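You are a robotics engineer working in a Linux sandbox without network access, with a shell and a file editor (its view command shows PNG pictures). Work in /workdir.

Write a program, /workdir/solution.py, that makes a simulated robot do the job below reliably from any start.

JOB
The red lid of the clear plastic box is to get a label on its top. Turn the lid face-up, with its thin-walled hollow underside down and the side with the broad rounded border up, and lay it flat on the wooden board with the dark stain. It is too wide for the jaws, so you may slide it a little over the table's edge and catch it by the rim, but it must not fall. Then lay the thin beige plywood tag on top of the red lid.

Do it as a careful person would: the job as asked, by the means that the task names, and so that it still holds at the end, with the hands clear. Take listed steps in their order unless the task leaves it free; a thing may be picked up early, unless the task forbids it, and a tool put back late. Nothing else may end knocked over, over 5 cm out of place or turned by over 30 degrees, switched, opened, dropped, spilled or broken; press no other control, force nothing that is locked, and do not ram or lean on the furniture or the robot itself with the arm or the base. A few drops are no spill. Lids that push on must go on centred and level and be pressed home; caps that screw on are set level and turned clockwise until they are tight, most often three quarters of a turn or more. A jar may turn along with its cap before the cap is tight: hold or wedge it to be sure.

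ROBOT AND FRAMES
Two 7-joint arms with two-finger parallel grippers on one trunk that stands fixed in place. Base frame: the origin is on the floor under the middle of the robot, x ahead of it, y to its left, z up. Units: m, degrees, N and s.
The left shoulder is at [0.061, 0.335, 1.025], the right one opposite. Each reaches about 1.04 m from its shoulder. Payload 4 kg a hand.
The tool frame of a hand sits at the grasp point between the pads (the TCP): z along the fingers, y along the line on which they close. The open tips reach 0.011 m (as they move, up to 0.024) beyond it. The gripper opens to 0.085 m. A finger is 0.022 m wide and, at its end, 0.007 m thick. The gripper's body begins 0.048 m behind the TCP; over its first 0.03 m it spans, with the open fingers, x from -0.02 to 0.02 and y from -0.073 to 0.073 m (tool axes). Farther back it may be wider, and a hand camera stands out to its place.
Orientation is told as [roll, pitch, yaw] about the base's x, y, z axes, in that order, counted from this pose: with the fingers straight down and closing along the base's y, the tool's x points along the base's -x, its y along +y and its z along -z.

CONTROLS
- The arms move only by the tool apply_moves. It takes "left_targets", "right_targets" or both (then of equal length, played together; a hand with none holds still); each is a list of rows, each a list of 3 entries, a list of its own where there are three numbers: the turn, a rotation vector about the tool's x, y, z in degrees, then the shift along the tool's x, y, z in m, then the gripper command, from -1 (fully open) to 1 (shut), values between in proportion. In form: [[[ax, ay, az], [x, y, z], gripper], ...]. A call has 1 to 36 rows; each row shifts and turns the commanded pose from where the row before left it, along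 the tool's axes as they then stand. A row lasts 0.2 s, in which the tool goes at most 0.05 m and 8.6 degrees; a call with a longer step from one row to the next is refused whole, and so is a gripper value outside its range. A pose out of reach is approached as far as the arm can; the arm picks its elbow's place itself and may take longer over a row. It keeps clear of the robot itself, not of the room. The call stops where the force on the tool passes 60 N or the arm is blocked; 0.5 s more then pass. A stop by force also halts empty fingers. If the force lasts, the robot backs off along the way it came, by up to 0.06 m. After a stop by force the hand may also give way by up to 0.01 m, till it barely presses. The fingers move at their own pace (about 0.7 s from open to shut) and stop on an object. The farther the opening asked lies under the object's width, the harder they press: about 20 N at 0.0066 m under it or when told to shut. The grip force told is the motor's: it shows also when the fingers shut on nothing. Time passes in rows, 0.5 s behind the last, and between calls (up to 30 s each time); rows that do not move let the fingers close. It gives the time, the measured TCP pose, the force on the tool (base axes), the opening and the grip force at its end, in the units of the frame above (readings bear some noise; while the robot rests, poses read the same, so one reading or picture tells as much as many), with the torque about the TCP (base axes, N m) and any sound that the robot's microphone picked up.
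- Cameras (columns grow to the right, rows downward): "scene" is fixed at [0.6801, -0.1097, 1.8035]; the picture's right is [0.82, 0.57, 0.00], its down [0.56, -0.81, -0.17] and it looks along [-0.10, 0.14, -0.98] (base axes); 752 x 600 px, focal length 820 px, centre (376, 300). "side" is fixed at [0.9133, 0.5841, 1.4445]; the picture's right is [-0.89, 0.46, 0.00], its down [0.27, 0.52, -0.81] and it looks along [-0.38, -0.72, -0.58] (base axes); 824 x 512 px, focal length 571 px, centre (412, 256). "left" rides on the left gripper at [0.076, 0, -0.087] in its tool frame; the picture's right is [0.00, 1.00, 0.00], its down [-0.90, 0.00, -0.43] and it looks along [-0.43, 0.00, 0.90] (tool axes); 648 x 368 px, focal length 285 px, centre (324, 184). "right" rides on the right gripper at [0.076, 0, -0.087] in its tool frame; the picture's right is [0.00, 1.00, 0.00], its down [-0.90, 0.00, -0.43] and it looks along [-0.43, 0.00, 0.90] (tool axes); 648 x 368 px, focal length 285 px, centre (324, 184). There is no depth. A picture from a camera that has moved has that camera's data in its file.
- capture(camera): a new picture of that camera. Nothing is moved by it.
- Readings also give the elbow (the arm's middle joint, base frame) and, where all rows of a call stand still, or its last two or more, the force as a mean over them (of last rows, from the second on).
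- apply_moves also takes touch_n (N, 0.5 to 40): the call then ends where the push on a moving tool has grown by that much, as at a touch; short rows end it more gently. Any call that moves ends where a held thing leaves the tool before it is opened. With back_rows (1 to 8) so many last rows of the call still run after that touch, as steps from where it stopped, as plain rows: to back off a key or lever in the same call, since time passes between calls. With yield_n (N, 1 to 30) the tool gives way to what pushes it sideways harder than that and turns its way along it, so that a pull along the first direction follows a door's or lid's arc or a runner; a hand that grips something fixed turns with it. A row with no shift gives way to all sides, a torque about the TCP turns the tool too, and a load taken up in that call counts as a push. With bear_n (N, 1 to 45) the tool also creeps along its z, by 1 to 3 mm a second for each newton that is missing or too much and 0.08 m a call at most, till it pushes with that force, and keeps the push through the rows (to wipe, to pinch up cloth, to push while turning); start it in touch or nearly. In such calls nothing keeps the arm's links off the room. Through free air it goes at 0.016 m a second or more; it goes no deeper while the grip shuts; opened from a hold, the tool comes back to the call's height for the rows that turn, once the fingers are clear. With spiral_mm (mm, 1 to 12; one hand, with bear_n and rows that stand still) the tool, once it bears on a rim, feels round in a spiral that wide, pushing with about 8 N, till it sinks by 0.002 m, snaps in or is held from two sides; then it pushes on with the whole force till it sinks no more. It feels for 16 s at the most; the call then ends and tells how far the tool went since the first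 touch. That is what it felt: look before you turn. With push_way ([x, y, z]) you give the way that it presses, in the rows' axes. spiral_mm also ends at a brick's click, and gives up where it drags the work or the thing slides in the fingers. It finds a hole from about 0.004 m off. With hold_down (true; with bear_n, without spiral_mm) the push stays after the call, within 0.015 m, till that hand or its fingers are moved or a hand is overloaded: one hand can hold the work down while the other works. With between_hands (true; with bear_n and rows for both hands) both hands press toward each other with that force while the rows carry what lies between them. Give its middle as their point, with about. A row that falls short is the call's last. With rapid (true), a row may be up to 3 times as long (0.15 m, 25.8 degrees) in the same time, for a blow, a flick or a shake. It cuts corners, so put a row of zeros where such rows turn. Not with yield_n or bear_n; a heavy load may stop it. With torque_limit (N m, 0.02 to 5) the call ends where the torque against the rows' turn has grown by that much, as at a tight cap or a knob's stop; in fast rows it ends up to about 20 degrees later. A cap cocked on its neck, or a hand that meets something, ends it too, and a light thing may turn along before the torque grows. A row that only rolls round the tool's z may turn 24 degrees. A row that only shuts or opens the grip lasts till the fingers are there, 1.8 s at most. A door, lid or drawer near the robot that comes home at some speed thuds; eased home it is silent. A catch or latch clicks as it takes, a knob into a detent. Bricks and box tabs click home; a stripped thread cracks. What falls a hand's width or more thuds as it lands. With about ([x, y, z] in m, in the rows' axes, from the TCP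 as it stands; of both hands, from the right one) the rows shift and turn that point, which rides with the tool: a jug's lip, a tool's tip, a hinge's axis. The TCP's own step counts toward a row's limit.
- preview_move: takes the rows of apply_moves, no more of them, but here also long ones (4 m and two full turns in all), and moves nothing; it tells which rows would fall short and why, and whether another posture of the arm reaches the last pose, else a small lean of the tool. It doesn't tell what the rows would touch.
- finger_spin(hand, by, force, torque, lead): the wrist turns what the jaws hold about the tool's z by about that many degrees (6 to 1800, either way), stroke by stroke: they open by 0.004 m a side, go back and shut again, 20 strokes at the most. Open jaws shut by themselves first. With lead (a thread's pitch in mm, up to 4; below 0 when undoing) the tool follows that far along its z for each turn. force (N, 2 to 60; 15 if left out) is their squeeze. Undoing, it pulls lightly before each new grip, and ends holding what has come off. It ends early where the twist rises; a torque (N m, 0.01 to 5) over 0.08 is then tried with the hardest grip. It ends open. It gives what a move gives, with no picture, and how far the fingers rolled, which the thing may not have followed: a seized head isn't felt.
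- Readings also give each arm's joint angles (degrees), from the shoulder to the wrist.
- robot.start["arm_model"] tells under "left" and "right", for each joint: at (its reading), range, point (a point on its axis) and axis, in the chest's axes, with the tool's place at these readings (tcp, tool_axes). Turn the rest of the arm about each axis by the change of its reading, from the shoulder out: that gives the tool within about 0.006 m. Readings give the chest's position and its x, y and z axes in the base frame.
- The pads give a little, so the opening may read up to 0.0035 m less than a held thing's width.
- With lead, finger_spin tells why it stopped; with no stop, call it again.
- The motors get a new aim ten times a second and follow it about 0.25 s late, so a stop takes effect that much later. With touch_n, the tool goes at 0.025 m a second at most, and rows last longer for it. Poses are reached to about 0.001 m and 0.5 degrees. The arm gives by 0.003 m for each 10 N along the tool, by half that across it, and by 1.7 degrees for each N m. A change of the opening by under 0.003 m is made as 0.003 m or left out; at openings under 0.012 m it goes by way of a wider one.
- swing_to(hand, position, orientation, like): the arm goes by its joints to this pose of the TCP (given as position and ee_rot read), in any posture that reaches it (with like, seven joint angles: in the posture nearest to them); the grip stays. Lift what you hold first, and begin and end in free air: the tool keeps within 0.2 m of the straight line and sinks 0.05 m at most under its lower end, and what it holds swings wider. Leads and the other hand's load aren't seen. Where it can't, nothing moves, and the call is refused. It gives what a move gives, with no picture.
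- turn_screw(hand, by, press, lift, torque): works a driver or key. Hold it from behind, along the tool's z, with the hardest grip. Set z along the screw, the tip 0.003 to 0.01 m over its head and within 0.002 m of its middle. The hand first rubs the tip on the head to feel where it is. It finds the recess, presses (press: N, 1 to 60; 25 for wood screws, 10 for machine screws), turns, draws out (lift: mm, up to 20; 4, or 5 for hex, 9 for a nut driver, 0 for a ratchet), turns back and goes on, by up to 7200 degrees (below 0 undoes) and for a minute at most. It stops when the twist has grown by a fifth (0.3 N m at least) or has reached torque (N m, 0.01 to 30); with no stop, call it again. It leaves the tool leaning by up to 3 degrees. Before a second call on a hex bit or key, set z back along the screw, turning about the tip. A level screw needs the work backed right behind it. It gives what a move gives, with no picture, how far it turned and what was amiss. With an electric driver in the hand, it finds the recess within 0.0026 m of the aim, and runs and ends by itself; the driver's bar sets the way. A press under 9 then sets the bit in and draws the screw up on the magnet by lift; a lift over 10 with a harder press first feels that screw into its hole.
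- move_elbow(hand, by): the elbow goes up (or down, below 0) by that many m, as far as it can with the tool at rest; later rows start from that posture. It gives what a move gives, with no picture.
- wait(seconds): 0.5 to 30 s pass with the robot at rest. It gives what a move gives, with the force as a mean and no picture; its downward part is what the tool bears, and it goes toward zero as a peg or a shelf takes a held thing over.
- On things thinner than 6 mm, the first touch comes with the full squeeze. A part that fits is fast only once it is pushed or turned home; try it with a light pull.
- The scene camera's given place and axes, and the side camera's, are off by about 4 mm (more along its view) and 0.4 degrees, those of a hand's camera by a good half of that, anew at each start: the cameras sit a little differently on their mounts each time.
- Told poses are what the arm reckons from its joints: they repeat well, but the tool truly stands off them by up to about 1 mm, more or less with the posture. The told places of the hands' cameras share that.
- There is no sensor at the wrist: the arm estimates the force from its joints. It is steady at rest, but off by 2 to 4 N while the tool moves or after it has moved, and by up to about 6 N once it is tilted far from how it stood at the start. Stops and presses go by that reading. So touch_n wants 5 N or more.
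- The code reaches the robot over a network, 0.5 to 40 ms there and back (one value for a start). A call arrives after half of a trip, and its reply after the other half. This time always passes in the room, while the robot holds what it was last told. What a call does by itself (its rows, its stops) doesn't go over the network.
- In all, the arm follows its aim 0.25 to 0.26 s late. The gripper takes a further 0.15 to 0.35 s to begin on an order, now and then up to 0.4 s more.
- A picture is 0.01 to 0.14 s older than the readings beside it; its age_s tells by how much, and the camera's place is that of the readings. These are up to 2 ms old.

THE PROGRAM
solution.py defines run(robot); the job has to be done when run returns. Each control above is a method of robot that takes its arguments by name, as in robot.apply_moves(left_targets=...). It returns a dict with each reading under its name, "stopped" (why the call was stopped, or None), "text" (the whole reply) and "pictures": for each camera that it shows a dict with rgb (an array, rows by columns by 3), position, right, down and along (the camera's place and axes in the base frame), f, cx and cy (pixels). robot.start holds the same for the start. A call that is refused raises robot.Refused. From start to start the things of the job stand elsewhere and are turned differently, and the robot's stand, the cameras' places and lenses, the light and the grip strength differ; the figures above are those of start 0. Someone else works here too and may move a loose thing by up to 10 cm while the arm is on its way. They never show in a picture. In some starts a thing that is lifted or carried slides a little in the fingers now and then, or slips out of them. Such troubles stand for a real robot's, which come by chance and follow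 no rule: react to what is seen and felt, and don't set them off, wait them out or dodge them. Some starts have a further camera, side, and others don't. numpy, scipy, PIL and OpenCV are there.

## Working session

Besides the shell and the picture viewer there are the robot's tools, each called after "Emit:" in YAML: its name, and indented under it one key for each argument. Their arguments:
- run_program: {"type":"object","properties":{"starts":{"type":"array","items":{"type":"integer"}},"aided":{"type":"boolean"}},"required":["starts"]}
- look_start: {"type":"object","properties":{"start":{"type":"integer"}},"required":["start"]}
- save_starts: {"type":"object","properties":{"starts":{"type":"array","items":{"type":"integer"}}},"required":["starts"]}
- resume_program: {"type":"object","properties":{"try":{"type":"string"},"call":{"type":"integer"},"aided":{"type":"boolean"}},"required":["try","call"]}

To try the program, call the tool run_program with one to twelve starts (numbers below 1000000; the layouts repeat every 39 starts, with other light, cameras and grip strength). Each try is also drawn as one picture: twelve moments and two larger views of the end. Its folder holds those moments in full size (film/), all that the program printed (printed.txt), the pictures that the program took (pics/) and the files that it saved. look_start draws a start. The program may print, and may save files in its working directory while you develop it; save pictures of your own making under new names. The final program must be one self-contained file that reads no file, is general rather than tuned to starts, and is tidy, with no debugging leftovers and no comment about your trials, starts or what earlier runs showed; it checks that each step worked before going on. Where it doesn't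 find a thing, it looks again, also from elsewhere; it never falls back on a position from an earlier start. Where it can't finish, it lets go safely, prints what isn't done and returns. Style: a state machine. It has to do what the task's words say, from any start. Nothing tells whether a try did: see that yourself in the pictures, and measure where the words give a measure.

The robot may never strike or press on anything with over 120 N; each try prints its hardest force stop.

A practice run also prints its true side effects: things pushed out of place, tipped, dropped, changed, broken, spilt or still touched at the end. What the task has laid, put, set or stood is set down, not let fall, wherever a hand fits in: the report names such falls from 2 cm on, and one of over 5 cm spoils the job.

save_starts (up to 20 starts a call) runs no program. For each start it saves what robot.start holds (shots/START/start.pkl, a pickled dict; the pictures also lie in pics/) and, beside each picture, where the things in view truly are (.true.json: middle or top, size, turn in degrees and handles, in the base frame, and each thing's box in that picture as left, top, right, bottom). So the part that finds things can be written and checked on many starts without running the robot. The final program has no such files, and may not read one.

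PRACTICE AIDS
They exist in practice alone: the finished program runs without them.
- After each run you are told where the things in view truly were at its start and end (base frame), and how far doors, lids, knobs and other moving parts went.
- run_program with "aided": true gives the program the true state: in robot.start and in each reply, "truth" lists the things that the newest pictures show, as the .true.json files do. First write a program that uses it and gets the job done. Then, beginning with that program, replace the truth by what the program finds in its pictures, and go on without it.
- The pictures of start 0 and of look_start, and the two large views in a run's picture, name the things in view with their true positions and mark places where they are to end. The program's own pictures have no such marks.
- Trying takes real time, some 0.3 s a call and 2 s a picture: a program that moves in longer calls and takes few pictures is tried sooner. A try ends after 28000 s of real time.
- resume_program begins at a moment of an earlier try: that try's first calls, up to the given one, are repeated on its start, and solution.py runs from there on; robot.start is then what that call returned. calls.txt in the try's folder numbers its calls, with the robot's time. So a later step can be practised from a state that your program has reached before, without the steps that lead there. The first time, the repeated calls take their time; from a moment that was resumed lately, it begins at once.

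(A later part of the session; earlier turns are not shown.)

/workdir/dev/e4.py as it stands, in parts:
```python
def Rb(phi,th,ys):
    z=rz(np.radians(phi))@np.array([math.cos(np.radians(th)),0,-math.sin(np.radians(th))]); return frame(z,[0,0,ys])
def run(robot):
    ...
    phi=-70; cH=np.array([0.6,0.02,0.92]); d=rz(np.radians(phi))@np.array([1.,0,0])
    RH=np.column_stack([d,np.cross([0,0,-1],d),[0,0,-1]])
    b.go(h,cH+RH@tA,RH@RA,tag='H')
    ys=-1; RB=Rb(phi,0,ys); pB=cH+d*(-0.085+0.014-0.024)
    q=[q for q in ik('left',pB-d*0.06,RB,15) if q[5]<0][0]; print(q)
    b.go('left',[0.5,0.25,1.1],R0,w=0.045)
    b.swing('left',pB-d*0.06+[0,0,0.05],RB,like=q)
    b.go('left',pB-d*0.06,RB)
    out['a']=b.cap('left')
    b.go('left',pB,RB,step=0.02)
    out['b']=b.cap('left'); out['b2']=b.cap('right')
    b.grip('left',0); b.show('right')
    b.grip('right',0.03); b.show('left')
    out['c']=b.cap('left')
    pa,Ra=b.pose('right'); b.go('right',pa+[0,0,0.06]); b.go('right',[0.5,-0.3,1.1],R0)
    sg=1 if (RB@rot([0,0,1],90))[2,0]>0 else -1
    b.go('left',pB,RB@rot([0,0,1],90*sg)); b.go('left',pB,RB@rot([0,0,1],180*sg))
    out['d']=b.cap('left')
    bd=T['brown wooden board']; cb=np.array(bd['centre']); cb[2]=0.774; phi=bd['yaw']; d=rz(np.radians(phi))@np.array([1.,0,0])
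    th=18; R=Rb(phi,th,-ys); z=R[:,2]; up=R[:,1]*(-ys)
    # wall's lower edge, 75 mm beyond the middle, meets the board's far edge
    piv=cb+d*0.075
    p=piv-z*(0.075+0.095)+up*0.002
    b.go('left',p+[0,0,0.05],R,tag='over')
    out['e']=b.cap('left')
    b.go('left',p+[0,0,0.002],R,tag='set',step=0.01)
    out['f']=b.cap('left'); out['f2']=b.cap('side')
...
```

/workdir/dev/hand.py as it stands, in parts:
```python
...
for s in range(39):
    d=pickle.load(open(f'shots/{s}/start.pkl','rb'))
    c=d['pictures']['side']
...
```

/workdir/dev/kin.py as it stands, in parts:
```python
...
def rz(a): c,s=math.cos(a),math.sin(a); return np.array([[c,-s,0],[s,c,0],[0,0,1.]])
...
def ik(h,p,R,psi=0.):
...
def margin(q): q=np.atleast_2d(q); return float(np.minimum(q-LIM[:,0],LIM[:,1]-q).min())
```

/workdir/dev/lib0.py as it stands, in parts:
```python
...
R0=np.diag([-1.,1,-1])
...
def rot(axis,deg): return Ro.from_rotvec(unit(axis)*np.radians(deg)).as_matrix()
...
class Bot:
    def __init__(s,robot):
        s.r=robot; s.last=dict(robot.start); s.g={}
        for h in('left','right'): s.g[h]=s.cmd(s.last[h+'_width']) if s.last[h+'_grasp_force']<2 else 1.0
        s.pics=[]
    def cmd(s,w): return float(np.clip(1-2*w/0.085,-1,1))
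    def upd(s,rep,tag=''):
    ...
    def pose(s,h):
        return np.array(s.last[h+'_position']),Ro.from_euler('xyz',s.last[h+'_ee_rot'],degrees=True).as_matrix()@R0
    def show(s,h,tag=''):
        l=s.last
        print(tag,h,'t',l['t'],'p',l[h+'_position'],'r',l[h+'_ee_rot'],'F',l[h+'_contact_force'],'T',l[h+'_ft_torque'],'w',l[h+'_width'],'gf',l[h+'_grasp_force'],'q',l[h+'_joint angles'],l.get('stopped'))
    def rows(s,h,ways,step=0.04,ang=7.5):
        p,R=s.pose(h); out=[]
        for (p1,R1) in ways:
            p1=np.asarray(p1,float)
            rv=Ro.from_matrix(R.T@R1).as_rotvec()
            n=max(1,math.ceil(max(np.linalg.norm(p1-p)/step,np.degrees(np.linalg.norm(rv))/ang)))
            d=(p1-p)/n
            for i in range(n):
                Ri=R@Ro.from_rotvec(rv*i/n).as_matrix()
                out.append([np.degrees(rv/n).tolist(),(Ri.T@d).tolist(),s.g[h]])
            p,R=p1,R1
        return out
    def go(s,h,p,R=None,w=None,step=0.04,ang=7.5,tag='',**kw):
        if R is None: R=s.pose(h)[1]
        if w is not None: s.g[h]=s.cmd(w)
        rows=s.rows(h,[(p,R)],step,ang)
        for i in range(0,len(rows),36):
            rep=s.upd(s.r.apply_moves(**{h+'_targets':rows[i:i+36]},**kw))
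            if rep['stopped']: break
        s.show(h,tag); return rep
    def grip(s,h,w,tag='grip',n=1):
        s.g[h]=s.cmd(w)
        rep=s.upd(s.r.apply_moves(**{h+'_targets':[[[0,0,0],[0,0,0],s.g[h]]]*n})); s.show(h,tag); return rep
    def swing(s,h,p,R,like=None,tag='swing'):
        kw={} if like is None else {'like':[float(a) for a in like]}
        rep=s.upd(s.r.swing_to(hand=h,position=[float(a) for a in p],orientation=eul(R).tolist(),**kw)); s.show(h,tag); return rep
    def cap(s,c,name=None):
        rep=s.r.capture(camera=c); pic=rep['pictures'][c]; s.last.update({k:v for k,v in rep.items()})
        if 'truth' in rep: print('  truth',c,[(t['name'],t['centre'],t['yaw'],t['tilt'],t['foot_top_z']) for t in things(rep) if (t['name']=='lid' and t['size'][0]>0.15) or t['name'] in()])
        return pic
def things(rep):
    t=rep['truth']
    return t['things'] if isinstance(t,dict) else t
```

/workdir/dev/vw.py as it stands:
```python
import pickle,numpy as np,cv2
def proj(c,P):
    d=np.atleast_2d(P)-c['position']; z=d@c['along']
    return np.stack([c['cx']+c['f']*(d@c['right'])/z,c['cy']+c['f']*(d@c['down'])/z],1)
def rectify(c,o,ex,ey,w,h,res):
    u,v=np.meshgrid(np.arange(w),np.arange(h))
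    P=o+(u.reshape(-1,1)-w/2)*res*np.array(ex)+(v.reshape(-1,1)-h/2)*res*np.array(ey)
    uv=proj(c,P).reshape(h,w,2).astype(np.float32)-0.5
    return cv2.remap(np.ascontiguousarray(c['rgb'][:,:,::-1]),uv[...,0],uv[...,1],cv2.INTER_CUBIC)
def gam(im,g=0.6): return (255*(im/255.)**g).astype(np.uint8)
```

```bash
cd /workdir/runs/007_start2; cut -c1-175 printed.txt | sed -n '2,20p'; python3 - <<'E'
import sys;sys.path.insert(0,'/workdir/dev')
from vw import *
o=pickle.load(open('out.pkl','rb'))
ims=[gam(np.ascontiguousarray(o[k]['rgb'][:,:,::-1]),.8) for k in ['a','b','b2','c','d','e','f','g','j']]
cv2.imwrite('/workdir/v/b.jpg',np.vstack([np.hstack(ims[i:i+3]) for i in (0,3,6)]))
E
```

```text
down right t 4.7 p [0.7468, -0.1828, 0.7962] r [0.0, -12.0, -1.7] F [-0.4, 0.7, -0.5] T [0.04, -0.27, -0.04] w 0.0252 gf 0.0 q [14.9, 58.8, 3.6, 58.4, -0.1, 51.3, 165.0] None
grip right t 6.0 p [0.7468, -0.1828, 0.7964] r [0.0, -12.0, -1.7] F [-0.3, 0.6, -0.6] T [0.02, -0.22, -0.09] w 0.0027 gf 33.0 q [14.9, 58.8, 3.6, 58.4, -0.1, 51.2, 165.0] None
lift right t 7.3 p [0.7359, -0.1831, 0.9163] r [0.0, -12.1, -2.2] F [-0.2, 0.4, -1.3] T [-0.01, -0.03, 0.08] w 0.0027 gf 32.7 q [15.4, 50.2, 4.3, 53.7, -0.2, 64.5, 164.9] None
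H right t 8.8 p [0.6249, -0.0589, 0.9479] r [-0.1, -12.0, 20.6] F [-1.2, -0.9, -1.0] T [0.1, -0.26, 0.06] w 0.0027 gf 32.4 q [21.4, 39.5, -9.1, 69.4, 8.5, 59.8, 169.2] None
[-30.1461  61.9871 -16.477  113.0512  93.835  -75.8304  83.2691]
 left t 11.3 p [0.4993, 0.2491, 1.1005] r [0.1, -0.1, -0.1] F [2.7, 1.5, -1.6] T [-0.41, 0.38, 0.06] w 0.0453 gf 0.0 q [15.2, 18.2, 7.2, 74.4, -2.2, 87.4, 171.9] None
swing left t 21.2 p [0.5469, 0.165, 0.9703] r [-90.0, -0.2, 19.8] F [-0.3, -2.4, -0.5] T [0.01, -0.45, 0.54] w 0.0453 gf 0.0 q [-31.5, 55.4, -18.6, 114.3, 94.0, -75.3, 77.7] N
 left t 22.2 p [0.5466, 0.1663, 0.919] r [-90.3, 0.2, 20.4] F [0.5, -2.0, 1.6] T [0.14, -0.36, 0.36] w 0.0453 gf 0.1 q [-31.2, 63.1, -17.7, 112.8, 94.1, -74.9, 83.6] None
  truth left [('lid', [0.6, 0.02, 0.919], -70.0, 179, [0.908, 0.929])]
 left t 23.6 p [0.5673, 0.1087, 0.9197] r [-89.9, -0.2, 19.9] F [-1.2, -1.1, -0.2] T [-0.04, -0.36, 0.54] w 0.0453 gf 0.0 q [-24.8, 63.6, -21.2, 111.2, 87.3, -70.7, 84.6] None
  truth left [('lid', [0.6, 0.02, 0.918], -70.0, 179, [0.908, 0.929])]
  truth right [('lid', [0.6, 0.02, 0.918], -70.0, 179, [0.908, 0.929])]
grip left t 25.5 p [0.5673, 0.1092, 0.9197] r [-89.5, 0.1, 20.0] F [-1.5, -1.1, 0.5] T [0.12, -0.29, 0.6] w 0.0165 gf 37.7 q [-24.8, 63.3, -21.1, 111.4, 87.2, -70.4, 84.2] Non
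 right t 25.5 p [0.6253, -0.0592, 0.9481] r [0.1, -12.0, 20.5] F [-1.8, -1.1, -0.7] T [0.16, -0.44, 0.06] w 0.0027 gf 32.7 q [21.2, 39.6, -9.2, 69.3, 8.4, 59.8, 169.3] None
grip right t 26.8 p [0.6252, -0.0592, 0.9477] r [0.0, -12.1, 20.5] F [-2.3, -0.7, -0.9] T [0.11, -0.52, 0.1] w 0.03 gf 0.1 q [21.3, 39.5, -9.1, 69.6, 8.5, 59.5, 169.1] None
 left t 26.8 p [0.5673, 0.1092, 0.92] r [-89.6, 0.1, 20.0] F [-2.0, -0.4, -0.1] T [-0.01, -0.38, 0.64] w 0.0165 gf 37.7 q [-24.9, 63.3, -21.1, 111.3, 87.2, -70.4, 84.2] None
  truth left [('lid', [0.6, 0.02, 0.921], -69.0, 179, [0.912, 0.931])]
 right t 27.9 p [0.6252, -0.0592, 1.0091] r [0.0, -12.2, 20.5] F [-1.2, -1.5, -2.6] T [0.22, -0.32, 0.03] w 0.03 gf 0.1 q [21.1, 37.3, -10.2, 62.2, 8.4, 69.0, 169.8] None
 right t 30.1 p [0.4997, -0.2994, 1.1] r [0.0, -0.1, -0.1] F [-1.4, 0.2, 0.6] T [0.2, -0.22, 0.04] w 0.03 gf 0.1 q [0.4, 17.6, -4.9, 75.5, 1.5, 86.8, 174.8] None
```

View /workdir/v/b.jpg

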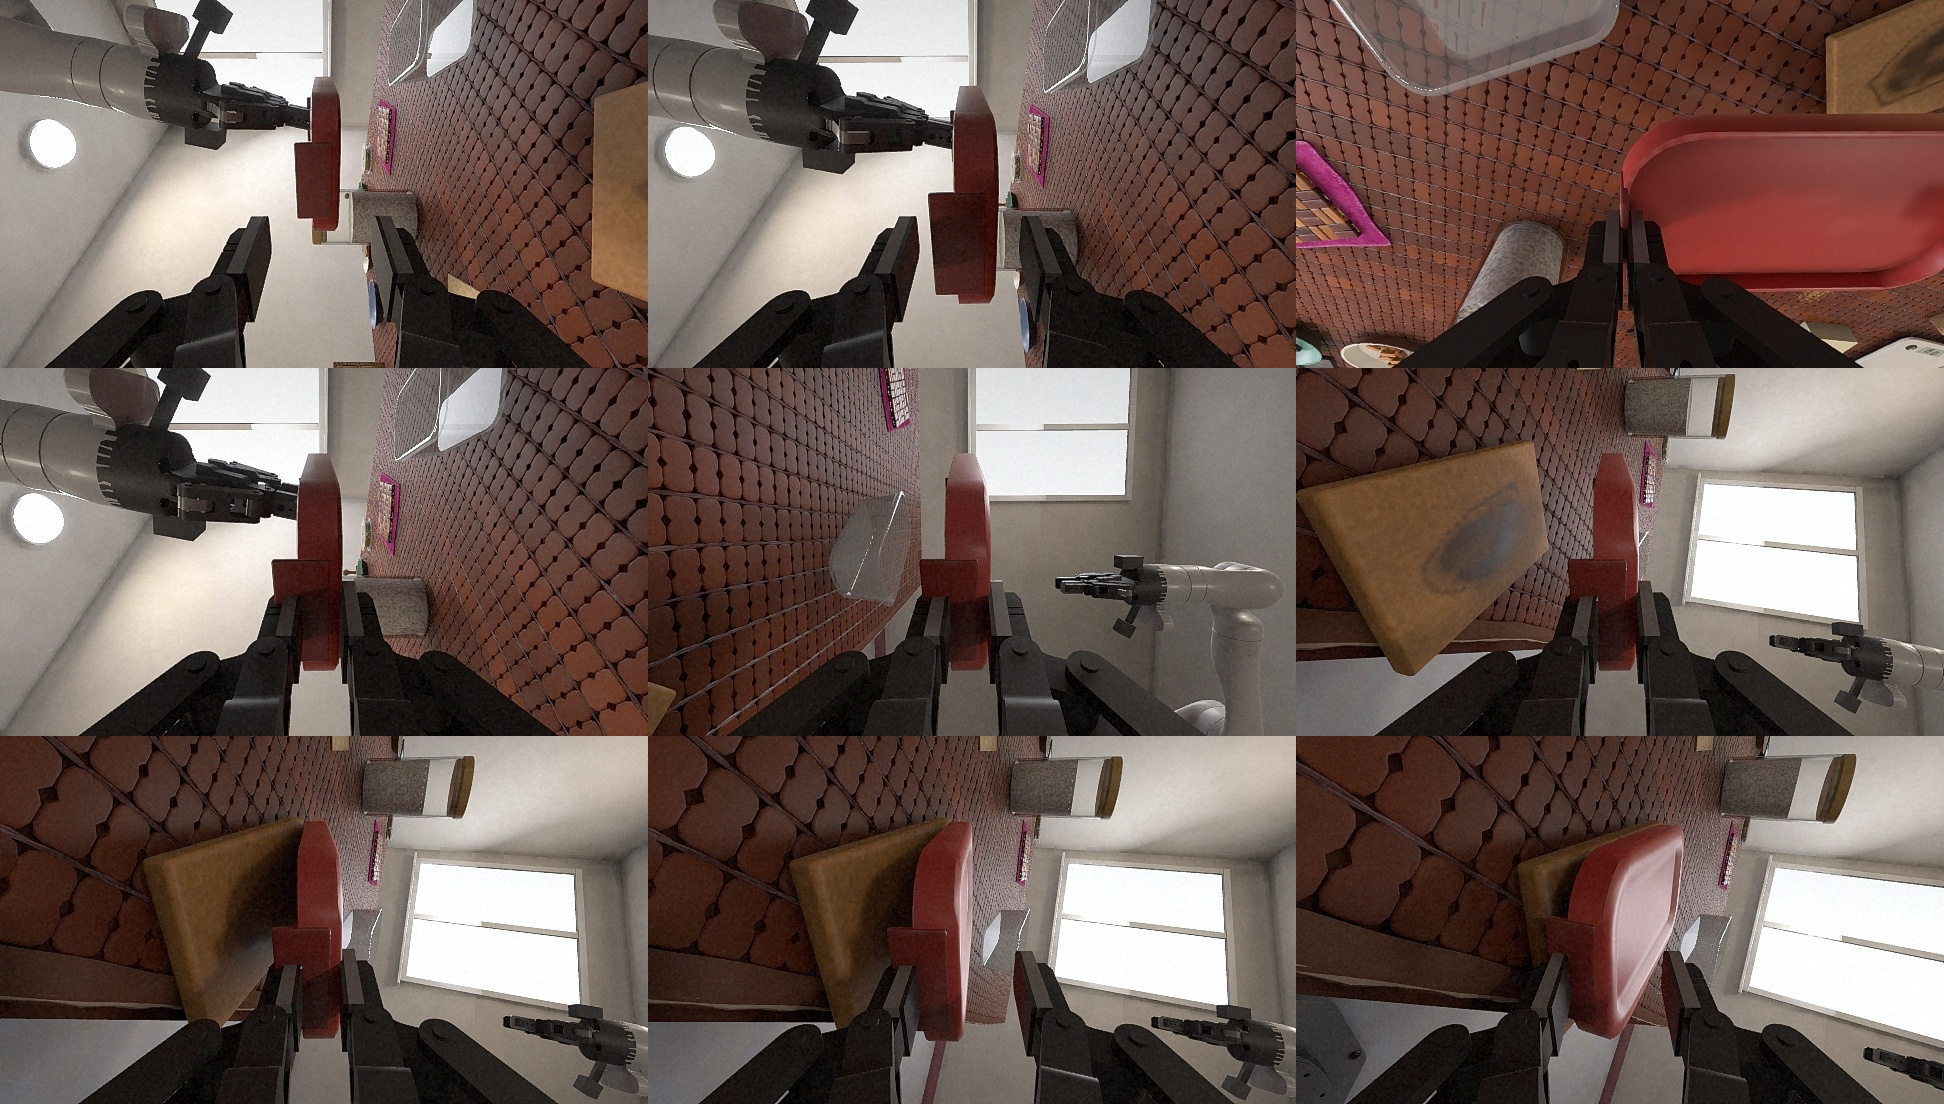

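```bash
cd /workdir/dev; python3 - <<'E'
s=open('lib0.py').read()
s=s.replace("        s.pics=[]\n","        s.c={h:s.pose(h) for h in('left','right')}\n")
s=s.replace("p,R=s.pose(h); out=[]","p,R=s.c[h]; out=[]")
s=s.replace("if R is None: R=s.pose(h)[1]","if R is None: R=s.c[h][1]")
s=s.replace("        s.show(h,tag); return rep\n    def grip","        s.c[h]=s.pose(h) if rep['stopped'] or kw.get('bear_n') else (np.array(p,float),R)\n        s.err=(s.pose(h)[0]-p)*1000\n        s.show(h,tag+' e%s'%np.round(s.err,1)); return rep\n    def grip")
s=s.replace("**kw)); s.show(h,tag); return rep\n    def cap","**kw)); s.c[h]=(np.array(p,float),R); s.show(h,tag); return rep\n    def cap")
s=s.replace("""print(tag,h,'t',l['t'],'p',l[h+'_position'],'r',l[h+'_ee_rot'],'F',l[h+'_contact_force'],'T',l[h+'_ft_torque'],'w',l[h+'_width'],'gf',l[h+'_grasp_force'],'q',l[h+'_joint angles'],l.get('stopped'))""",
"""print(tag,h[0],l['t'],l[h+'_position'],'F',l[h+'_contact_force'],'w',l[h+'_width'],l[h+'_grasp_force'],'m%d'%margin(l[h+'_joint angles']),(l.get('stopped') or '')[:70])""")
s=s.replace("or t['name'] in()","or t['name'] in SHOW").replace("[(t['name'],t['centre']","[(t['centre']")+"SHOW=()\n"
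open('lib0.py','w').write(s)
s=open('e4.py').read()
s=s[:s.index("    bd=T['brown")]
s=s.replace("out['a']=b.cap('left')","").replace("out['b']=b.cap('left'); out['b2']=b.cap('right')","").replace("out['c']=b.cap('left')","").replace("out['d']=b.cap('left')","")
s+='''
    bd=T['brown wooden board']; cb=np.array(bd['centre']); cb[2]=0.774; phi=-70; d=rz(np.radians(phi))@np.array([1.,0,0])
    th=18; R=Rb(phi,th,-ys); z=R[:,2]; up=R[:,1]*(-ys)
    piv=cb+d*0.085
    p=piv-z*(0.085+0.095)+up*0.0085
    b.go('left',p+[0,0,0.05],R,tag='over')
    b.go('left',p+[0,0,0.001],R,tag='set',step=0.01)
    out['f']=b.cap('left')
    pad=p+[0,0,0.001]-up*0.0085+z*0.010
    w=0.04
    b.go('left',pad+up*w/2-z*0.009,R,w=w,step=0.003,tag='open')
    out['g']=b.cap('left')
    R2=Rb(phi,40,-ys); z2=R2[:,2]; up2=R2[:,1]*(-ys)
    pad2=cb-d*0.085+[0,0,0.014*0.64+0.007*0.77+0.002]
    p2=pad2+up2*w/2-z2*0.009
    b.go('left',p2,R2,step=0.006,ang=3,tag='low')
    out['h']=b.cap('left')
    b.go('left',p2-d*0.007,R2,step=0.003,tag='out1')
    out['i']=b.cap('left')
    b.go('left',p2-d*0.03,R2,step=0.003,tag='out')
    out['j']=b.cap('left')
    b.go('left',p2-d*0.04+[0,0,0.1],R2,tag='away')
    out['k']=b.cap('left'); b.cap('side')
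    pickle.dump(out,open('out.pkl','wb'))
'''
open('e5.py','w').write(s)
E
cat lib0.py kin.py e5.py > ../solution.py
```

```text
(no output)
```

Emit:
run_program:
  starts: [2]
  aided: true

```text
start 2: the program ran to its end; ended at 46 s after 29 calls; force stops 0; side effects: none; picture: runs/008_start2/film.png
truly, at the start (base frame, m): lid middle [0.753, -0.1, 0.768], turned -92.0 degrees; brown wooden board middle [0.508, 0.165, 0.767], turned -45.0 degrees; plywood tag middle [0.77, 0.093, 0.761], turned 139.0 degrees
truly, at the end (base frame, m): lid middle [0.51, 0.159, 0.782], turned -69.0 degrees; brown wooden board middle [0.508, 0.165, 0.767], turned -45.0 degrees; plywood tag middle [0.77, 0.093, 0.761], turned 139.0 degrees; cut length of line middle [0.763, 0.213, 0.76]; lidded box middle [0.584, -0.168, 0.79], turned 127.0 degrees; block pair middle [0.864, 0.211, 0.764], turned to 0.0 degrees (shut 0.0, open 16.0); block pair middle [0.87, 0.236, 0.764], turned to 0.0 degrees (shut 0.0, open 16.0); block pair middle [0.875, 0.261, 0.764], turned to -0.0 degrees (shut 0.0, open 16.0); lid middle [0.86, -0.1, 0.927], turned -90.0 degrees
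truly, parts that move: block pair turns from 0 (shut) to 16 (open) degrees: 0.1 at the start, 0.1 to 0.1 on the way, 0.1 at the end; block pair turns from 0 (shut) to 16 (open) degrees: 0.1 at the start, 0.1 to 0.1 on the way, 0.1 at the end; block pair turns from 0 (shut) to 16 (open) degrees: 0.1 at the start, 0.1 to 0.1 on the way, 0.1 at the end; block pair turns from 0 (shut) to 16 (open) degrees: 0.1 at the start, 0.1 to 0.1 on the way, 0.1 at the end; block pair turns from 0 (shut) to 16 (open) degrees: 0.1 at the start, 0.1 to 0.1 on the way, 0.1 at the end; block pair turns from 0 (shut) to 16 (open) degrees: 0 at the start, 0 to 0 on the way, 0 at the end; block pair turns from 0 (shut) to 16 (open) degrees: 0 at the start, 0 to 0 on the way, 0 at the end; block pair turns from 0 (shut) to 16 (open) degrees: 0 at the start, 0 to 0 on the way, 0 at the end

down e[0.7 0.  0.1] r 4.7 [0.7478, -0.1829, 0.7951] F [-0.1, 0.7, -0.6] w 0.0252 0.0 m10 
grip r 6.0 [0.7473, -0.1831, 0.7948] F [0.0, 0.6, -0.8] w 0.0027 32.9 m10 
lift e[-0.6  0.  -0.7] r 7.3 [0.7367, -0.1831, 0.9141] F [-0.3, 0.4, -1.6] w 0.0027 32.9 m10 
H e[-0.4 -0.6  0.4] r 8.8 [0.6254, -0.0598, 0.9472] F [-1.3, -1.0, -1.2] w 0.0027 32.7 m6 
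[-30.1461  61.9871 -16.477  113.0512  93.835  -75.8304  83.2691]
 e[-0.7 -0.5  0.4] l 11.3 [0.4993, 0.2495, 1.1004] F [2.4, 1.4, -1.5] w 0.0453 0.0 m3 
swing l 21.2 [0.5472, 0.1658, 0.9694] F [0.7, -2.2, 1.9] w 0.0453 0.0 m30 
 e[ 0.2 -0.5 -0.7] l 22.1 [0.5472, 0.1652, 0.9193] F [0.1, -1.9, 3.7] w 0.0453 0.0 m32 
 e[-0.2  0.  -0.4] l 23.2 [0.5673, 0.1093, 0.9196] F [-3.4, -1.6, 1.0] w 0.0453 0.1 m33 
grip l 24.6 [0.5674, 0.109, 0.9198] F [-2.6, -2.1, 1.3] w 0.0165 38.0 m33 
 r 24.6 [0.6259, -0.0594, 0.9469] F [-1.4, -1.1, -0.5] w 0.0027 32.7 m6 
grip r 25.7 [0.6259, -0.0594, 0.9469] F [-1.5, -1.1, -0.4] w 0.03 0.0 m6 
 l 25.7 [0.5674, 0.109, 0.9199] F [-2.5, -2.1, 1.2] w 0.0165 37.1 m33 
 e[-0.4  0.   0.1] r 26.6 [0.6255, -0.0594, 1.007] F [-1.6, 0.7, -0.8] w 0.03 0.1 m6 
 e[-0.7  0.1  0.3] r 28.9 [0.4993, -0.2999, 1.1003] F [-0.8, 0.4, -0.7] w 0.03 0.1 m0 
 e[-0.   0.3 -0.2] l 31.8 [0.5675, 0.1096, 0.9198] F [-0.7, -1.4, 0.6] w 0.0165 38.5 m34 
 e[-0.   0.4 -0.1] l 35.1 [0.5675, 0.1097, 0.9199] F [-2.5, -2.0, -0.1] w 0.0165 37.2 m33 
over e[-0.1  0.7 -0.3] l 36.8 [0.4793, 0.2442, 0.8874] F [-2.6, -2.6, -0.7] w 0.0165 38.3 m24 
set e[-0.1 -0.1 -0.1] l 38.3 [0.4793, 0.2434, 0.8386] F [0.3, -2.9, 1.7] w 0.0165 37.6 m25 
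  truth left [([0.509, 0.158, 0.809], -69.0, 18, [0.774, 0.843])]
open e[-0.6  0.1  0.3] l 39.6 [0.4804, 0.2394, 0.8496] F [-0.7, -0.2, -2.4] w 0.0405 0.0 m25 
  truth left [([0.51, 0.158, 0.809], -69.0, 18, [0.774, 0.843])]
low e[ 0.1 -0.2  0. ] l 41.8 [0.4811, 0.2391, 0.8115] F [-0.8, -0.4, -1.3] w 0.0405 0.1 m22 
  truth left [([0.51, 0.159, 0.788], -69.0, 5, [0.772, 0.804])]
out1 e[-0.2  0.4  0.5] l 43.0 [0.4784, 0.2462, 0.812] F [0.5, -2.9, 0.6] w 0.0405 0.0 m22 
  truth left [([0.51, 0.159, 0.782], -69.0, 0, [0.774, 0.791])]
out e[0.1 0.2 0.8] l 45.1 [0.4708, 0.2677, 0.8123] F [0.2, -3.1, 0.5] w 0.0405 0.0 m22 
  truth left [([0.51, 0.159, 0.782], -69.0, 0, [0.774, 0.791])]
away e[-0.8 -0.3  0.8] l 46.3 [0.4665, 0.2766, 0.9123] F [-0.8, -1.1, -1.5] w 0.0405 0.0 m24 
  truth left [([0.51, 0.159, 0.782], -69.0, 0, [0.774, 0.791])]
  truth side [([0.51, 0.159, 0.782], -69.0, 0, [0.774, 0.791])]
```

```bash
cd /workdir/dev; cat > e6.py <<'E'
SHOW=('plywood tag',)
def Rd(phi,tilt,flip=False):
    R=rz(np.radians(phi))@rot([0,1,0],-tilt)@R0
    return R@rz(math.pi) if flip else R
def tip(w): return 0.024-0.057*(1-math.sqrt(1-((w/2-0.006)/0.057)**2))
def low(R,w): return -R[2,2]*tip(w)+abs(R[2,0])*0.011
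def run(robot):
    b=Bot(robot); out={}; h='left'
    b.go(h,b.c[h][0]+[0,0,0.1])
    R=Rd(-41,0); p=np.array([0.64,0.03,0.85])
    q=[q for q in ik(h,p+[0,0,.1],R) if q[5]>0][0]; print(q)
    b.swing(h,p+[0,0,.1],R,like=q)
    for w in(0.0,0.03,0.05,0.065,0.085):
        b.go(h,[0.64,0.03,0.795],R,w=w); b.grip(h,w)
        b.go(h,[0.64,0.03,0.76],R,step=0.002,touch_n=6,tag='T %.3f pred %.4f'%(w,0.76+tip(w)))
    b.go(h,[0.64,0.03,0.85],R,w=0.025)
    c=np.array([0.77,0.093,0.763]); 
    R=Rd(-41,30); off=lambda R,w: R[:,2]*tip(w)+R[:,0]*0.011*(-np.sign(R[2,0]))
    b.go(h,c-off(R,0.025)+[0,0,0.01],R)
    out['a']=b.cap(h)
    b.go(h,c-off(R,0.025)+[0,0,-0.01],R,step=0.002,touch_n=6,tag='ontag pred %.4f'%(c-off(R,0.025))[2])
    z=b.pose(h)[0][2]-0.0015
    R2=Rd(-20,30); p=c+[-0.04,0,0]-off(R2,0.025); p[2]=z
    b.go(h,p,R2,step=0.008,ang=4,tag='drag')
    out['b']=b.cap(h)
    b.go(h,p+[0,0,0.02],R2,w=0.064)
    T=[t for t in things(b.last) if t['name']=='plywood tag'][0]; c=np.array(T['centre']); c[2]=0.76; yaw=(T['yaw']+90)%180-90
    R=Rd(yaw,35)
    b.go(h,c-off(R,0.064)+[0,0,0.006],R)
    b.go(h,c-off(R,0.064)+[0,0,-0.01],R,step=0.002,touch_n=6,tag='table pred %.4f'%(c-off(R,0.064))[2])
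    p=b.pose(h)[0]-R[:,2]*(tip(0.05)-tip(0.064))
    b.go(h,p,R)
    b.grip(h,0.043)
    out['c']=b.cap(h)
    b.go(h,p+[0,0,0.06],R)
    out['d']=b.cap(h)
    R=Rd(-69,35); c=np.array([0.51,0.159,0.791])
    b.go(h,c-off(R,0.05)+[0,0,0.03],R)
    out['e']=b.cap(h)
    b.go(h,c-off(R,0.05)+[0,0,-0.01],R,step=0.002,touch_n=6,tag='lid pred %.4f'%(c-off(R,0.05))[2])
    out['f']=b.cap(h)
    b.grip(h,0.064)
    b.go(h,b.c[h][0]+[0,0,0.08])
    out['g']=b.cap(h)
    pickle.dump(out,open('out.pkl','wb'))
E
cat lib0.py kin.py e6.py > ../solution.py
```

```text
(no output)
```

Emit:
resume_program:
  try: "008_start2"
  call: 29
  aided: true

```text
start 2: the program ran to its end; ended at 106 s after 38 calls; force stops 0; side effects: lidded box/cap is still touched; picture: runs/009_start2/film.png
truly, at the start (base frame, m): lid middle [0.753, -0.1, 0.768], turned -92.0 degrees; brown wooden board middle [0.508, 0.165, 0.767], turned -45.0 degrees; plywood tag middle [0.77, 0.093, 0.761], turned 139.0 degrees
truly, at the end (base frame, m): lid middle [0.511, 0.16, 0.863], turned -69.0 degrees; brown wooden board middle [0.508, 0.165, 0.767], turned -45.0 degrees; plywood tag middle [0.511, 0.161, 0.869], turned 111.0 degrees; cut length of line middle [0.763, 0.213, 0.76]; lidded box middle [0.584, -0.168, 0.79], turned 127.0 degrees; block pair middle [0.864, 0.211, 0.764], turned to 0.0 degrees (shut 0.0, open 16.0); block pair middle [0.87, 0.236, 0.764], turned to 0.0 degrees (shut 0.0, open 16.0); block pair middle [0.875, 0.261, 0.764], turned to -0.0 degrees (shut 0.0, open 16.0); block pair middle [0.89, 0.206, 0.764], turned to 0.0 degrees (shut 0.0, open 16.0); coaster middle [0.895, 0.231, 0.764], turned -102.0 degrees; block pair middle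 [0.9, 0.256, 0.764], turned to -0.0 degrees (shut 0.0, open 16.0); pale wooden block middle [0.912, 0.136, 0.764], turned -73.0 degrees; pale wooden block middle [0.908, 0.1, 0.764], turned 3.0 degrees; block pair middle [0.915, 0.2, 0.764], turned to 0.0 degrees (shut 0.0, open 16.0); block pair middle [0.92, 0.225, 0.764], turned to -0.0 degrees (shut 0.0, open 16.0); lid middle [0.86, -0.1, 0.927], turned -90.0 degrees
truly, parts that move: block pair turns from 0 (shut) to 16 (open) degrees: 0.1 at the start, 0.1 to 0.1 on the way, 0.1 at the end; block pair turns from 0 (shut) to 16 (open) degrees: 0.1 at the start, 0.1 to 0.1 on the way, 0.1 at the end; block pair turns from 0 (shut) to 16 (open) degrees: 0.1 at the start, 0.1 to 0.1 on the way, 0.1 at the end; block pair turns from 0 (shut) to 16 (open) degrees: 0.1 at the start, 0.1 to 0.1 on the way, 0.1 at the end; block pair turns from 0 (shut) to 16 (open) degrees: 0.1 at the start, 0.1 to 0.1 on the way, 0.1 at the end; block pair turns from 0 (shut) to 16 (open) degrees: 0 at the start, 0 to 0 on the way, 0 at the end; block pair turns from 0 (shut) to 16 (open) degrees: 0 at the start, 0 to 0 on the way, 0 at the end; block pair turns from 0 (shut) to 16 (open) degrees: 0 at the start, 0 to 0 on the way, 0 at the end
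403, 0.0303, 0.7946] F [1.7, -0.1, -1.3] w 0.0852 0.1 m9 
T 0.085 pred 0.7708 e[ 0.4  0.3 11. ] l 81.6 [0.6404, 0.0303, 0.771] F [0.5, 1.4, 1.4] w 0.0852 0.4 m10 stopped in row 15 (left hand): the force on the tool changed by as muc
 e[-0.3  0.3 -0.2] l 82.6 [0.6397, 0.0303, 0.8498] F [2.4, 1.7, -2.2] w 0.0252 0.1 m10 
 e[-0.8 -2.3  0.4] l 83.9 [0.7675, 0.0922, 0.7994] F [0.8, -2.5, -1.7] w 0.0252 0.0 m43 
  truth left [([0.51, 0.159, 0.782], -69.0, 0, [0.774, 0.791]), ([0.77, 0.093, 0.761], 139.0, 0, [0.76, 0.763])]
ontag pred 0.7890 e[ 0.2  0.2 10.3] l 86.3 [0.7685, 0.0947, 0.7893] F [3.1, 1.3, 0.7] w 0.0252 0.2 m44 stopped in row 9 (left hand): the force on the tool changed by as much
drag e[-0.4 -0.1  0.9] l 88.0 [0.7275, 0.0937, 0.7887] F [3.9, -1.5, 2.5] w 0.0255 0.5 m23 
  truth left [([0.51, 0.159, 0.782], -69.0, 0, [0.774, 0.791]), ([0.748, 0.096, 0.761], 146.0, 0, [0.76, 0.763])]
 e[-0.8 -0.4 -0.5] l 89.3 [0.7271, 0.0934, 0.8073] F [3.3, 1.2, 0.5] w 0.0645 0.1 m22 
 e[-0.5 -1.2 -0.8] l 91.0 [0.7455, 0.0954, 0.786] F [1.8, 0.6, -0.8] w 0.0645 0.1 m44 
table pred 0.7808 e[-0.7 -1.9 10. ] l 92.8 [0.7453, 0.0947, 0.7808] F [0.9, 0.1, 1.5] w 0.0645 0.4 m45 stopped in row 6 (left hand): the force on the tool changed by as much
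 e[ 0.2  1.  -0.3] l 93.5 [0.7441, 0.0967, 0.783] F [0.5, 0.0, -1.0] w 0.0645 0.1 m45 
grip l 95.5 [0.7442, 0.0963, 0.7836] F [-0.4, -0.8, 2.1] w 0.0501 22.5 m45 
  truth left [([0.51, 0.159, 0.782], -69.0, 0, [0.774, 0.791]), ([0.747, 0.095, 0.761], 146.0, 0, [0.76, 0.763])]
 e[-0.4  1.4 -0.1] l 97.2 [0.7435, 0.0971, 0.8432] F [1.3, -0.9, -3.2] w 0.0501 22.3 m42 
  truth left [([0.51, 0.159, 0.782], -69.0, 0, [0.774, 0.791]), ([0.746, 0.095, 0.821], 146.0, 0, [0.82, 0.823])]
 e[-0.5  1.1 -0.2] l 99.5 [0.5085, 0.1628, 0.8441] F [0.7, 0.0, -1.4] w 0.0501 22.6 m28 
  truth left [([0.51, 0.159, 0.782], -69.0, 0, [0.774, 0.791]), ([0.51, 0.16, 0.822], 111.0, 0, [0.821, 0.824])]
lid pred 0.8143 e[0.8 1.2 6.5] l 104.1 [0.5098, 0.1629, 0.8108] F [-0.9, 0.9, 0.2] w 0.0501 22.4 m27 stopped in row 20 (left hand): the force on the tool changed by as muc
  truth left [([0.51, 0.159, 0.782], -69.0, 0, [0.774, 0.791]), ([0.511, 0.16, 0.788], 111.0, 0, [0.787, 0.79])]
grip l 105.2 [0.5098, 0.1628, 0.8106] F [-0.9, 0.7, -0.8] w 0.0639 0.1 m27 
 e[-0.4 -0.3  0. ] l 106.1 [0.5094, 0.1626, 0.8908] F [2.0, -1.2, -3.5] w 0.0639 0.0 m30 
  truth left [([0.511, 0.16, 0.863], -69.0, 0, [0.854, 0.872]), ([0.511, 0.161, 0.869], 111.0, 0, [0.868, 0.871])]
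```

```bash
cd /workdir/dev; grep -E "^T |pred" ../runs/009_start2/printed.txt | cut -c1-100 | head -5; python3 - <<'E'
s=open('e6.py').read()
s=s[:s.index("    for w in(0.0")]
s+='''
    off=lambda R,w: R[:,2]*tip(w)+R[:,0]*0.011*(-np.sign(R[2,0]))
    def tag():
        b.cap(h); T=[t for t in things(b.last) if t['name']=='plywood tag'][0]; c=np.array(T['centre']); c[2]=0.76; return c,(T['yaw']+90)%180-90
    c=np.array([0.77,0.093,0.763]); R=Rd(-41,30)
    b.go(h,c-off(R,0.03)+[0,0,0.01],R,w=0.03)
    b.go(h,c-off(R,0.03)+[0,0,-0.01],R,step=0.002,touch_n=6,tag='ontag')
    z=b.pose(h)[0][2]-0.003
    p=b.pose(h)[0]; p[2]=z; b.go(h,p,R,tag='press')
    R2=Rd(-10,30); p=c+[-0.0,0,0]-off(R2,0.03); p[2]=z
    b.go(h,p,R2,step=0.008,ang=3,tag='twist')
    tag()
    b.go(h,p+[0.03,0,0],R2,step=0.005,ang=3,tag='drag')
    b.go(h,p+[0.03,0,0.02],R2,w=0.085)
    for gam,tilt in ((-30,42),(40,42)):
        c,yaw=tag()
        R=Rd(yaw+gam,tilt)
        b.go(h,c-off(R,0.085)+[0,0,0.008],R)
        b.go(h,c-off(R,0.085)+[0,0,0.0005],R,step=0.004)
        p0=b.c[h][0]
        for w in (0.075,0.066,0.058):
            b.go(h,c-off(R,w-0.003)+[0,0,0.0],R,w=w)
        b.go(h,c-off(R,0.05)+[0,0,0.0],R); b.grip(h,0.043)
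        tag(); p=b.c[h][0]
        b.go(h,p+[0,0,0.015],R); tag()
        b.go(h,p+[0,0,0.001],R,step=0.005); b.grip(h,0.085); b.go(h,p+[0,0,0.02],R)
    tag()
'''
open('e7.py','w').write(s)
s=open('lib0.py').read()
s=s.replace("if (t['name']=='lid' and t['size'][0]>0.15) or t['name'] in SHOW","if t['name'] in SHOW and t['size'][0]!=0.1")
open('lib0.py','w').write(s)
E
cat lib0.py kin.py e7.py > ../solution.py
```

```text
T 0.000 pred 0.7837 e[ 0.2  0.  24. ] l 62.5 [0.6402, 0.03, 0.784] F [1.4, 2.0, 1.8] w 0.0 27.7 m9 s
T 0.030 pred 0.7833 e[ 0.1  0.3 23.6] l 66.7 [0.6401, 0.0303, 0.7836] F [0.8, 0.6, 1.5] w 0.03 0.5 m
T 0.050 pred 0.7807 e[ 0.1  0.2 21. ] l 71.2 [0.6401, 0.0302, 0.781] F [1.5, 2.4, 0.5] w 0.0501 0.1 
T 0.065 pred 0.7775 e[-0.5 -0.5 17.7] l 76.1 [0.6395, 0.0295, 0.7777] F [2.9, 0.8, 1.7] w 0.0651 0.6
T 0.085 pred 0.7708 e[ 0.4  0.3 11. ] l 81.6 [0.6404, 0.0303, 0.771] F [0.5, 1.4, 1.4] w 0.0852 0.4 
```

Emit:
resume_program:
  try: "008_start2"
  call: 29
  aided: true

```text
start 2: the program ran to its end; ended at 100 s after 38 calls; force stops 0; side effects: none; picture: runs/010_start2/film.png
truly, at the start (base frame, m): lid middle [0.753, -0.1, 0.768], turned -92.0 degrees; brown wooden board middle [0.508, 0.165, 0.767], turned -45.0 degrees; plywood tag middle [0.77, 0.093, 0.761], turned 139.0 degrees
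truly, at the end (base frame, m): lid middle [0.51, 0.159, 0.782], turned -69.0 degrees; brown wooden board middle [0.508, 0.165, 0.767], turned -45.0 degrees; plywood tag middle [0.803, 0.096, 0.761], turned 146.0 degrees; pale wooden block middle [0.908, 0.1, 0.764], turned 3.0 degrees; cut length of line middle [0.763, 0.213, 0.76]; pale wooden block middle [0.912, 0.136, 0.764], turned -73.0 degrees; block pair middle [0.864, 0.211, 0.764], turned to 0.0 degrees (shut 0.0, open 16.0); pale wooden block middle [0.934, 0.104, 0.764], turned -63.0 degrees; block pair middle [0.89, 0.206, 0.764], turned to 0.0 degrees (shut 0.0, open 16.0); block pair middle [0.915, 0.2, 0.764], turned to 0.0 degrees (shut 0.0, open 16.0); block pair middle [0.87, 0.236, 0.764], turned to 0.0 degrees (shut 0.0, open 16.0); coaster middle [0.895, 0.231, 0.764], turned -102.0 degrees; block pair middle [0.92, 0.225, 0.764], turned to -0.0 degrees (shut 0.0, open 16.0); block pair middle [0.875, 0.261, 0.764], turned to -0.0 degrees (shut 0.0, open 16.0); block pair middle [0.9, 0.256, 0.764], turned to -0.0 degrees (shut 0.0, open 16.0); dark wooden block middle [0.991, 0.128, 0.764], turned -81.0 degrees
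truly, parts that move: block pair turns from 0 (shut) to 16 (open) degrees: 0 at the start, 0 to 0 on the way, 0 at the end; block pair turns from 0 (shut) to 16 (open) degrees: 0 at the start, 0 to 0 on the way, 0 at the end; block pair turns from 0 (shut) to 16 (open) degrees: -0 at the start, -0 to -0 on the way, -0 at the end; block pair turns from 0 (shut) to 16 (open) degrees: 0 at the start, 0 to 0 on the way, 0 at the end; block pair turns from 0 (shut) to 16 (open) degrees: 0 at the start, 0 to 0 on the way, 0 at the end; block pair turns from 0 (shut) to 16 (open) degrees: -0 at the start, -0 to -0 on the way, -0 at the end; block pair turns from 0 (shut) to 16 (open) degrees: -0 at the start, -0 to -0 on the way, -0 at the end
drag e[-0.3 -0.8  2.9] l 68.3 [0.7976, 0.0926, 0.7887] F [-0.4, 0.3, 4.1] w 0.0303 0.2 m11 
 e[-0.4  0.3 -0.5] l 70.4 [0.7975, 0.0937, 0.8053] F [2.7, 3.4, 0.9] w 0.0852 0.0 m10 
  truth left [([0.794, 0.093, 0.761], 139.0, 0, [0.76, 0.763])]
 e[0.1 0.4 0.2] l 72.8 [0.7944, 0.0925, 0.7836] F [-0.6, -0.9, -2.2] w 0.0852 0.1 m47 
 e[ 0.2  0.8 -0.2] l 73.7 [0.7945, 0.0929, 0.7757] F [0.2, -1.5, 1.4] w 0.0852 0.1 m47 
 e[ 0.4  0.1 -0.3] l 74.9 [0.7937, 0.0952, 0.7786] F [-0.7, -0.3, -0.5] w 0.0753 0.0 m48 
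 e[ 0.2  1.  -0.1] l 76.1 [0.7929, 0.0976, 0.7806] F [0.5, -0.4, -1.7] w 0.0663 0.1 m48 
 e[-0.1  0.3  0. ] l 77.4 [0.7923, 0.0981, 0.7821] F [1.9, -2.1, -1.8] w 0.0588 1.2 m48 
 e[-0.   0.7 -1.2] l 78.1 [0.7921, 0.0991, 0.7816] F [1.4, -2.6, -2.4] w 0.0585 0.2 m48 
grip l 79.4 [0.7932, 0.0987, 0.7863] F [0.9, -0.5, 1.8] w 0.0432 0.1 m48 
  truth left [([0.798, 0.093, 0.761], 131.0, 0, [0.76, 0.763])]
 e[-0.5  0.1 -1.3] l 80.2 [0.7916, 0.0985, 0.7965] F [0.8, -1.7, -1.7] w 0.0432 0.0 m48 
  truth left [([0.798, 0.093, 0.761], 131.0, 0, [0.76, 0.763])]
 e[ 0.6 -0.2  2.5] l 81.3 [0.7927, 0.0982, 0.7863] F [-1.4, 0.0, 4.1] w 0.0432 0.1 m48 
grip l 83.2 [0.792, 0.0986, 0.7832] F [-1.0, 0.4, -1.2] w 0.0849 0.1 m48 
 e[-0.   0.2 -0.5] l 84.0 [0.7921, 0.0986, 0.8023] F [-0.4, -1.3, -1.1] w 0.0849 0.0 m48 
  truth left [([0.801, 0.095, 0.761], 131.0, 0, [0.76, 0.763])]
 e[ 0.1  0.5 -0.6] l 86.6 [0.802, 0.0953, 0.7828] F [0.4, -1.3, -0.3] w 0.0849 0.1 m44 
 e[-0.  -0.  -0.3] l 87.5 [0.8019, 0.0948, 0.7756] F [1.7, -0.5, 1.1] w 0.0849 0.4 m45 
 e[-0.1  0.4 -0.6] l 88.8 [0.7988, 0.0957, 0.7783] F [3.9, 0.7, 0.5] w 0.0747 0.0 m46 
 e[0.  0.2 0.1] l 90.1 [0.7972, 0.0958, 0.7808] F [2.5, -2.2, 3.1] w 0.0663 0.9 m46 
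 e[0.4 0.5 1.8] l 91.5 [0.7964, 0.0963, 0.7839] F [3.8, -1.4, 3.5] w 0.0552 2.5 m47 
 e[0.3 0.3 1.1] l 92.2 [0.7957, 0.0962, 0.7839] F [5.0, -0.3, 3.7] w 0.0552 2.0 m47 
grip l 94.3 [0.7962, 0.0956, 0.7866] F [1.0, -1.7, 3.4] w 0.0429 0.0 m47 
  truth left [([0.803, 0.094, 0.761], 147.0, 0, [0.76, 0.763])]
 e[ 0.8  0.4 -0.1] l 95.8 [0.7962, 0.0963, 0.7977] F [2.7, -0.3, -0.1] w 0.0432 0.0 m44 
  truth left [([0.803, 0.094, 0.761], 147.0, 0, [0.76, 0.763])]
 e[1.1 0.  2.6] l 96.9 [0.7965, 0.0959, 0.7864] F [0.5, -0.8, 2.3] w 0.0432 0.5 m46 
grip l 99.0 [0.7959, 0.0959, 0.7831] F [1.8, -0.2, 0.4] w 0.0852 0.1 m46 
 e[-0.2  0.1 -0.8] l 99.7 [0.7952, 0.096, 0.802] F [0.2, 0.2, -3.2] w 0.0852 0.0 m42 
  truth left [([0.803, 0.096, 0.761], 146.0, 0, [0.76, 0.763])]
```

```bash
cd /workdir; cat > dev/col.py <<'E'
import sys;sys.path.insert(0,'/workdir/dev')
from vw import *
import json,glob
def truth(s):
    th={}
    for f in glob.glob(f'/workdir/shots/{s}/pics/*.true.json'):
        for t in json.load(open(f))['things']:
            th['jarlid' if t['size'][0]==0.1 else t['name']]=t
    return th
def patch(c,t,k=0.55,z=None):
    a=np.radians(t['yaw']);u=np.array([np.cos(a),np.sin(a),0]);v=np.array([-np.sin(a),np.cos(a),0])
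    P=[np.array(t['centre'])+u*t['size'][0]/2*k*i+v*t['size'][1]/2*k*j for i,j in((1,1),(1,-1),(-1,-1),(-1,1))]
    m=np.zeros(c['rgb'].shape[:2],np.uint8);cv2.fillConvexPoly(m,proj(c,P).astype(np.int32),1);return m>0
if __name__=='__main__':
  np.set_printoptions(precision=2,suppress=True,linewidth=200)
  S={}
  for s in range(39):
    d=pickle.load(open(f'shots/{s}/start.pkl','rb'));th=truth(s)
    if 'lid' not in th: continue
    for cam in('scene','side'):
        c=d['pictures'][cam];im=cv2.GaussianBlur(c['rgb'].astype(np.float32),(0,0),1.0)
        x,y,_=th['lid']['centre']
        regs={k:patch(c,th[k],0.6) for k in('lid','plywood tag')}
        regs['board']=patch(c,th['brown wooden board'],.9)&~patch(c,th['brown wooden board'],.75)
        regs['mat']=patch(c,dict(centre=[x-.05,y-.2,.76],size=[.1,.1],yaw=0),1)
        regs['jar']=patch(c,dict(centre=[x+.107,y,.94],size=[.1,.1],yaw=0),.4)
        for k,m in regs.items():
            if m.sum()<20: continue
            r,g,b=im[m].T
            S.setdefault((cam,k),[]).append([np.median(r),np.median(g/r),np.median(b/r),np.median((g-b)/(r-b+1e-3)),np.std((g-b)/(r-b+1e-3))])
  for k,v in S.items():
    print(k,*np.percentile(v,[8,50,92],axis=0).T)
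E
python3 dev/col.py
python3 - <<'E'
import sys;sys.path.insert(0,'/workdir/dev')
from vw import *
ims=[]
L=[pickle.load(open(f'shots/{s}/start.pkl','rb'))['pictures']['scene']['rgb'][232:,50:698] for s in (5,10)]
o=pickle.load(open('runs/009_start2/out.pkl','rb')); L+=[o['e']['rgb']]
o=pickle.load(open('runs/005_start2/out.pkl','rb')); L+=[o['a']['rgb']]
o=pickle.load(open('runs/007_start2/out.pkl','rb')); L+=[o['e']['rgb']]
for rgb in L:
    im=cv2.GaussianBlur(rgb.astype(np.float32),(0,0),1.0);r,g,b=im.transpose(2,0,1)
    hue=(g-b)/(np.maximum(r-b,0)+3); sat=1-(g+b+2)/(2*r+2)
    f=lambda a:cv2.applyColorMap(np.clip(a*255,0,255).astype(np.uint8),cv2.COLORMAP_TURBO)
    ims.append(np.hstack([rgb[:,:,::-1],f((hue+.1)/.9),f(sat/.8)]))
cv2.imwrite('v/a.jpg',cv2.resize(np.vstack(ims),None,fx=.75,fy=.75,interpolation=cv2.INTER_AREA))
E
```

```text
('scene', 'lid') [138.72 163.23 173.91] [0.31 0.33 0.36] [0.27 0.3  0.34] [0.04 0.05 0.06] [0.   0.   0.01]
('scene', 'plywood tag') [131.03 170.62 207.63] [0.76 0.79 0.82] [0.52 0.55 0.59] [0.48 0.54 0.58] [0.   0.01 0.17]
('scene', 'board') [144.94 162.18 176.77] [0.64 0.65 0.67] [0.35 0.37 0.39] [0.43 0.45 0.46] [0.01 0.01 0.09]
('scene', 'mat') [ 81.06  94.38 103.06] [0.47 0.5  0.53] [0.33 0.37 0.42] [0.18 0.2  0.22] [0.02 0.03 0.04]
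('scene', 'jar') [169.66 198.87 215.3 ] [0.76 0.78 0.8 ] [0.44 0.46 0.49] [0.57 0.6  0.62] [0.   0.   0.01]
('side', 'lid') [134.56 148.49 161.6 ] [0.3  0.35 0.57] [0.26 0.31 0.56] [0.   0.05 0.09] [0.   0.01 0.21]
('side', 'plywood tag') [123.34 151.98 189.42] [0.71 0.79 0.82] [0.49 0.55 0.58] [0.47 0.52 0.56] [0.   0.01 0.2 ]
('side', 'board') [133.67 144.62 162.77] [0.62 0.64 0.67] [0.34 0.37 0.42] [0.41 0.44 0.45] [0.   0.01 0.08]
('side', 'mat') [76.29 85.47 97.99] [0.46 0.51 0.66] [0.31 0.37 0.58] [0.14 0.2  0.22] [0.02 0.03 0.07]
('side', 'jar') [170.22 180.54 198.09] [0.75 0.78 0.83] [0.43 0.48 0.62] [0.52 0.58 0.62] [0.   0.01 0.01]
```

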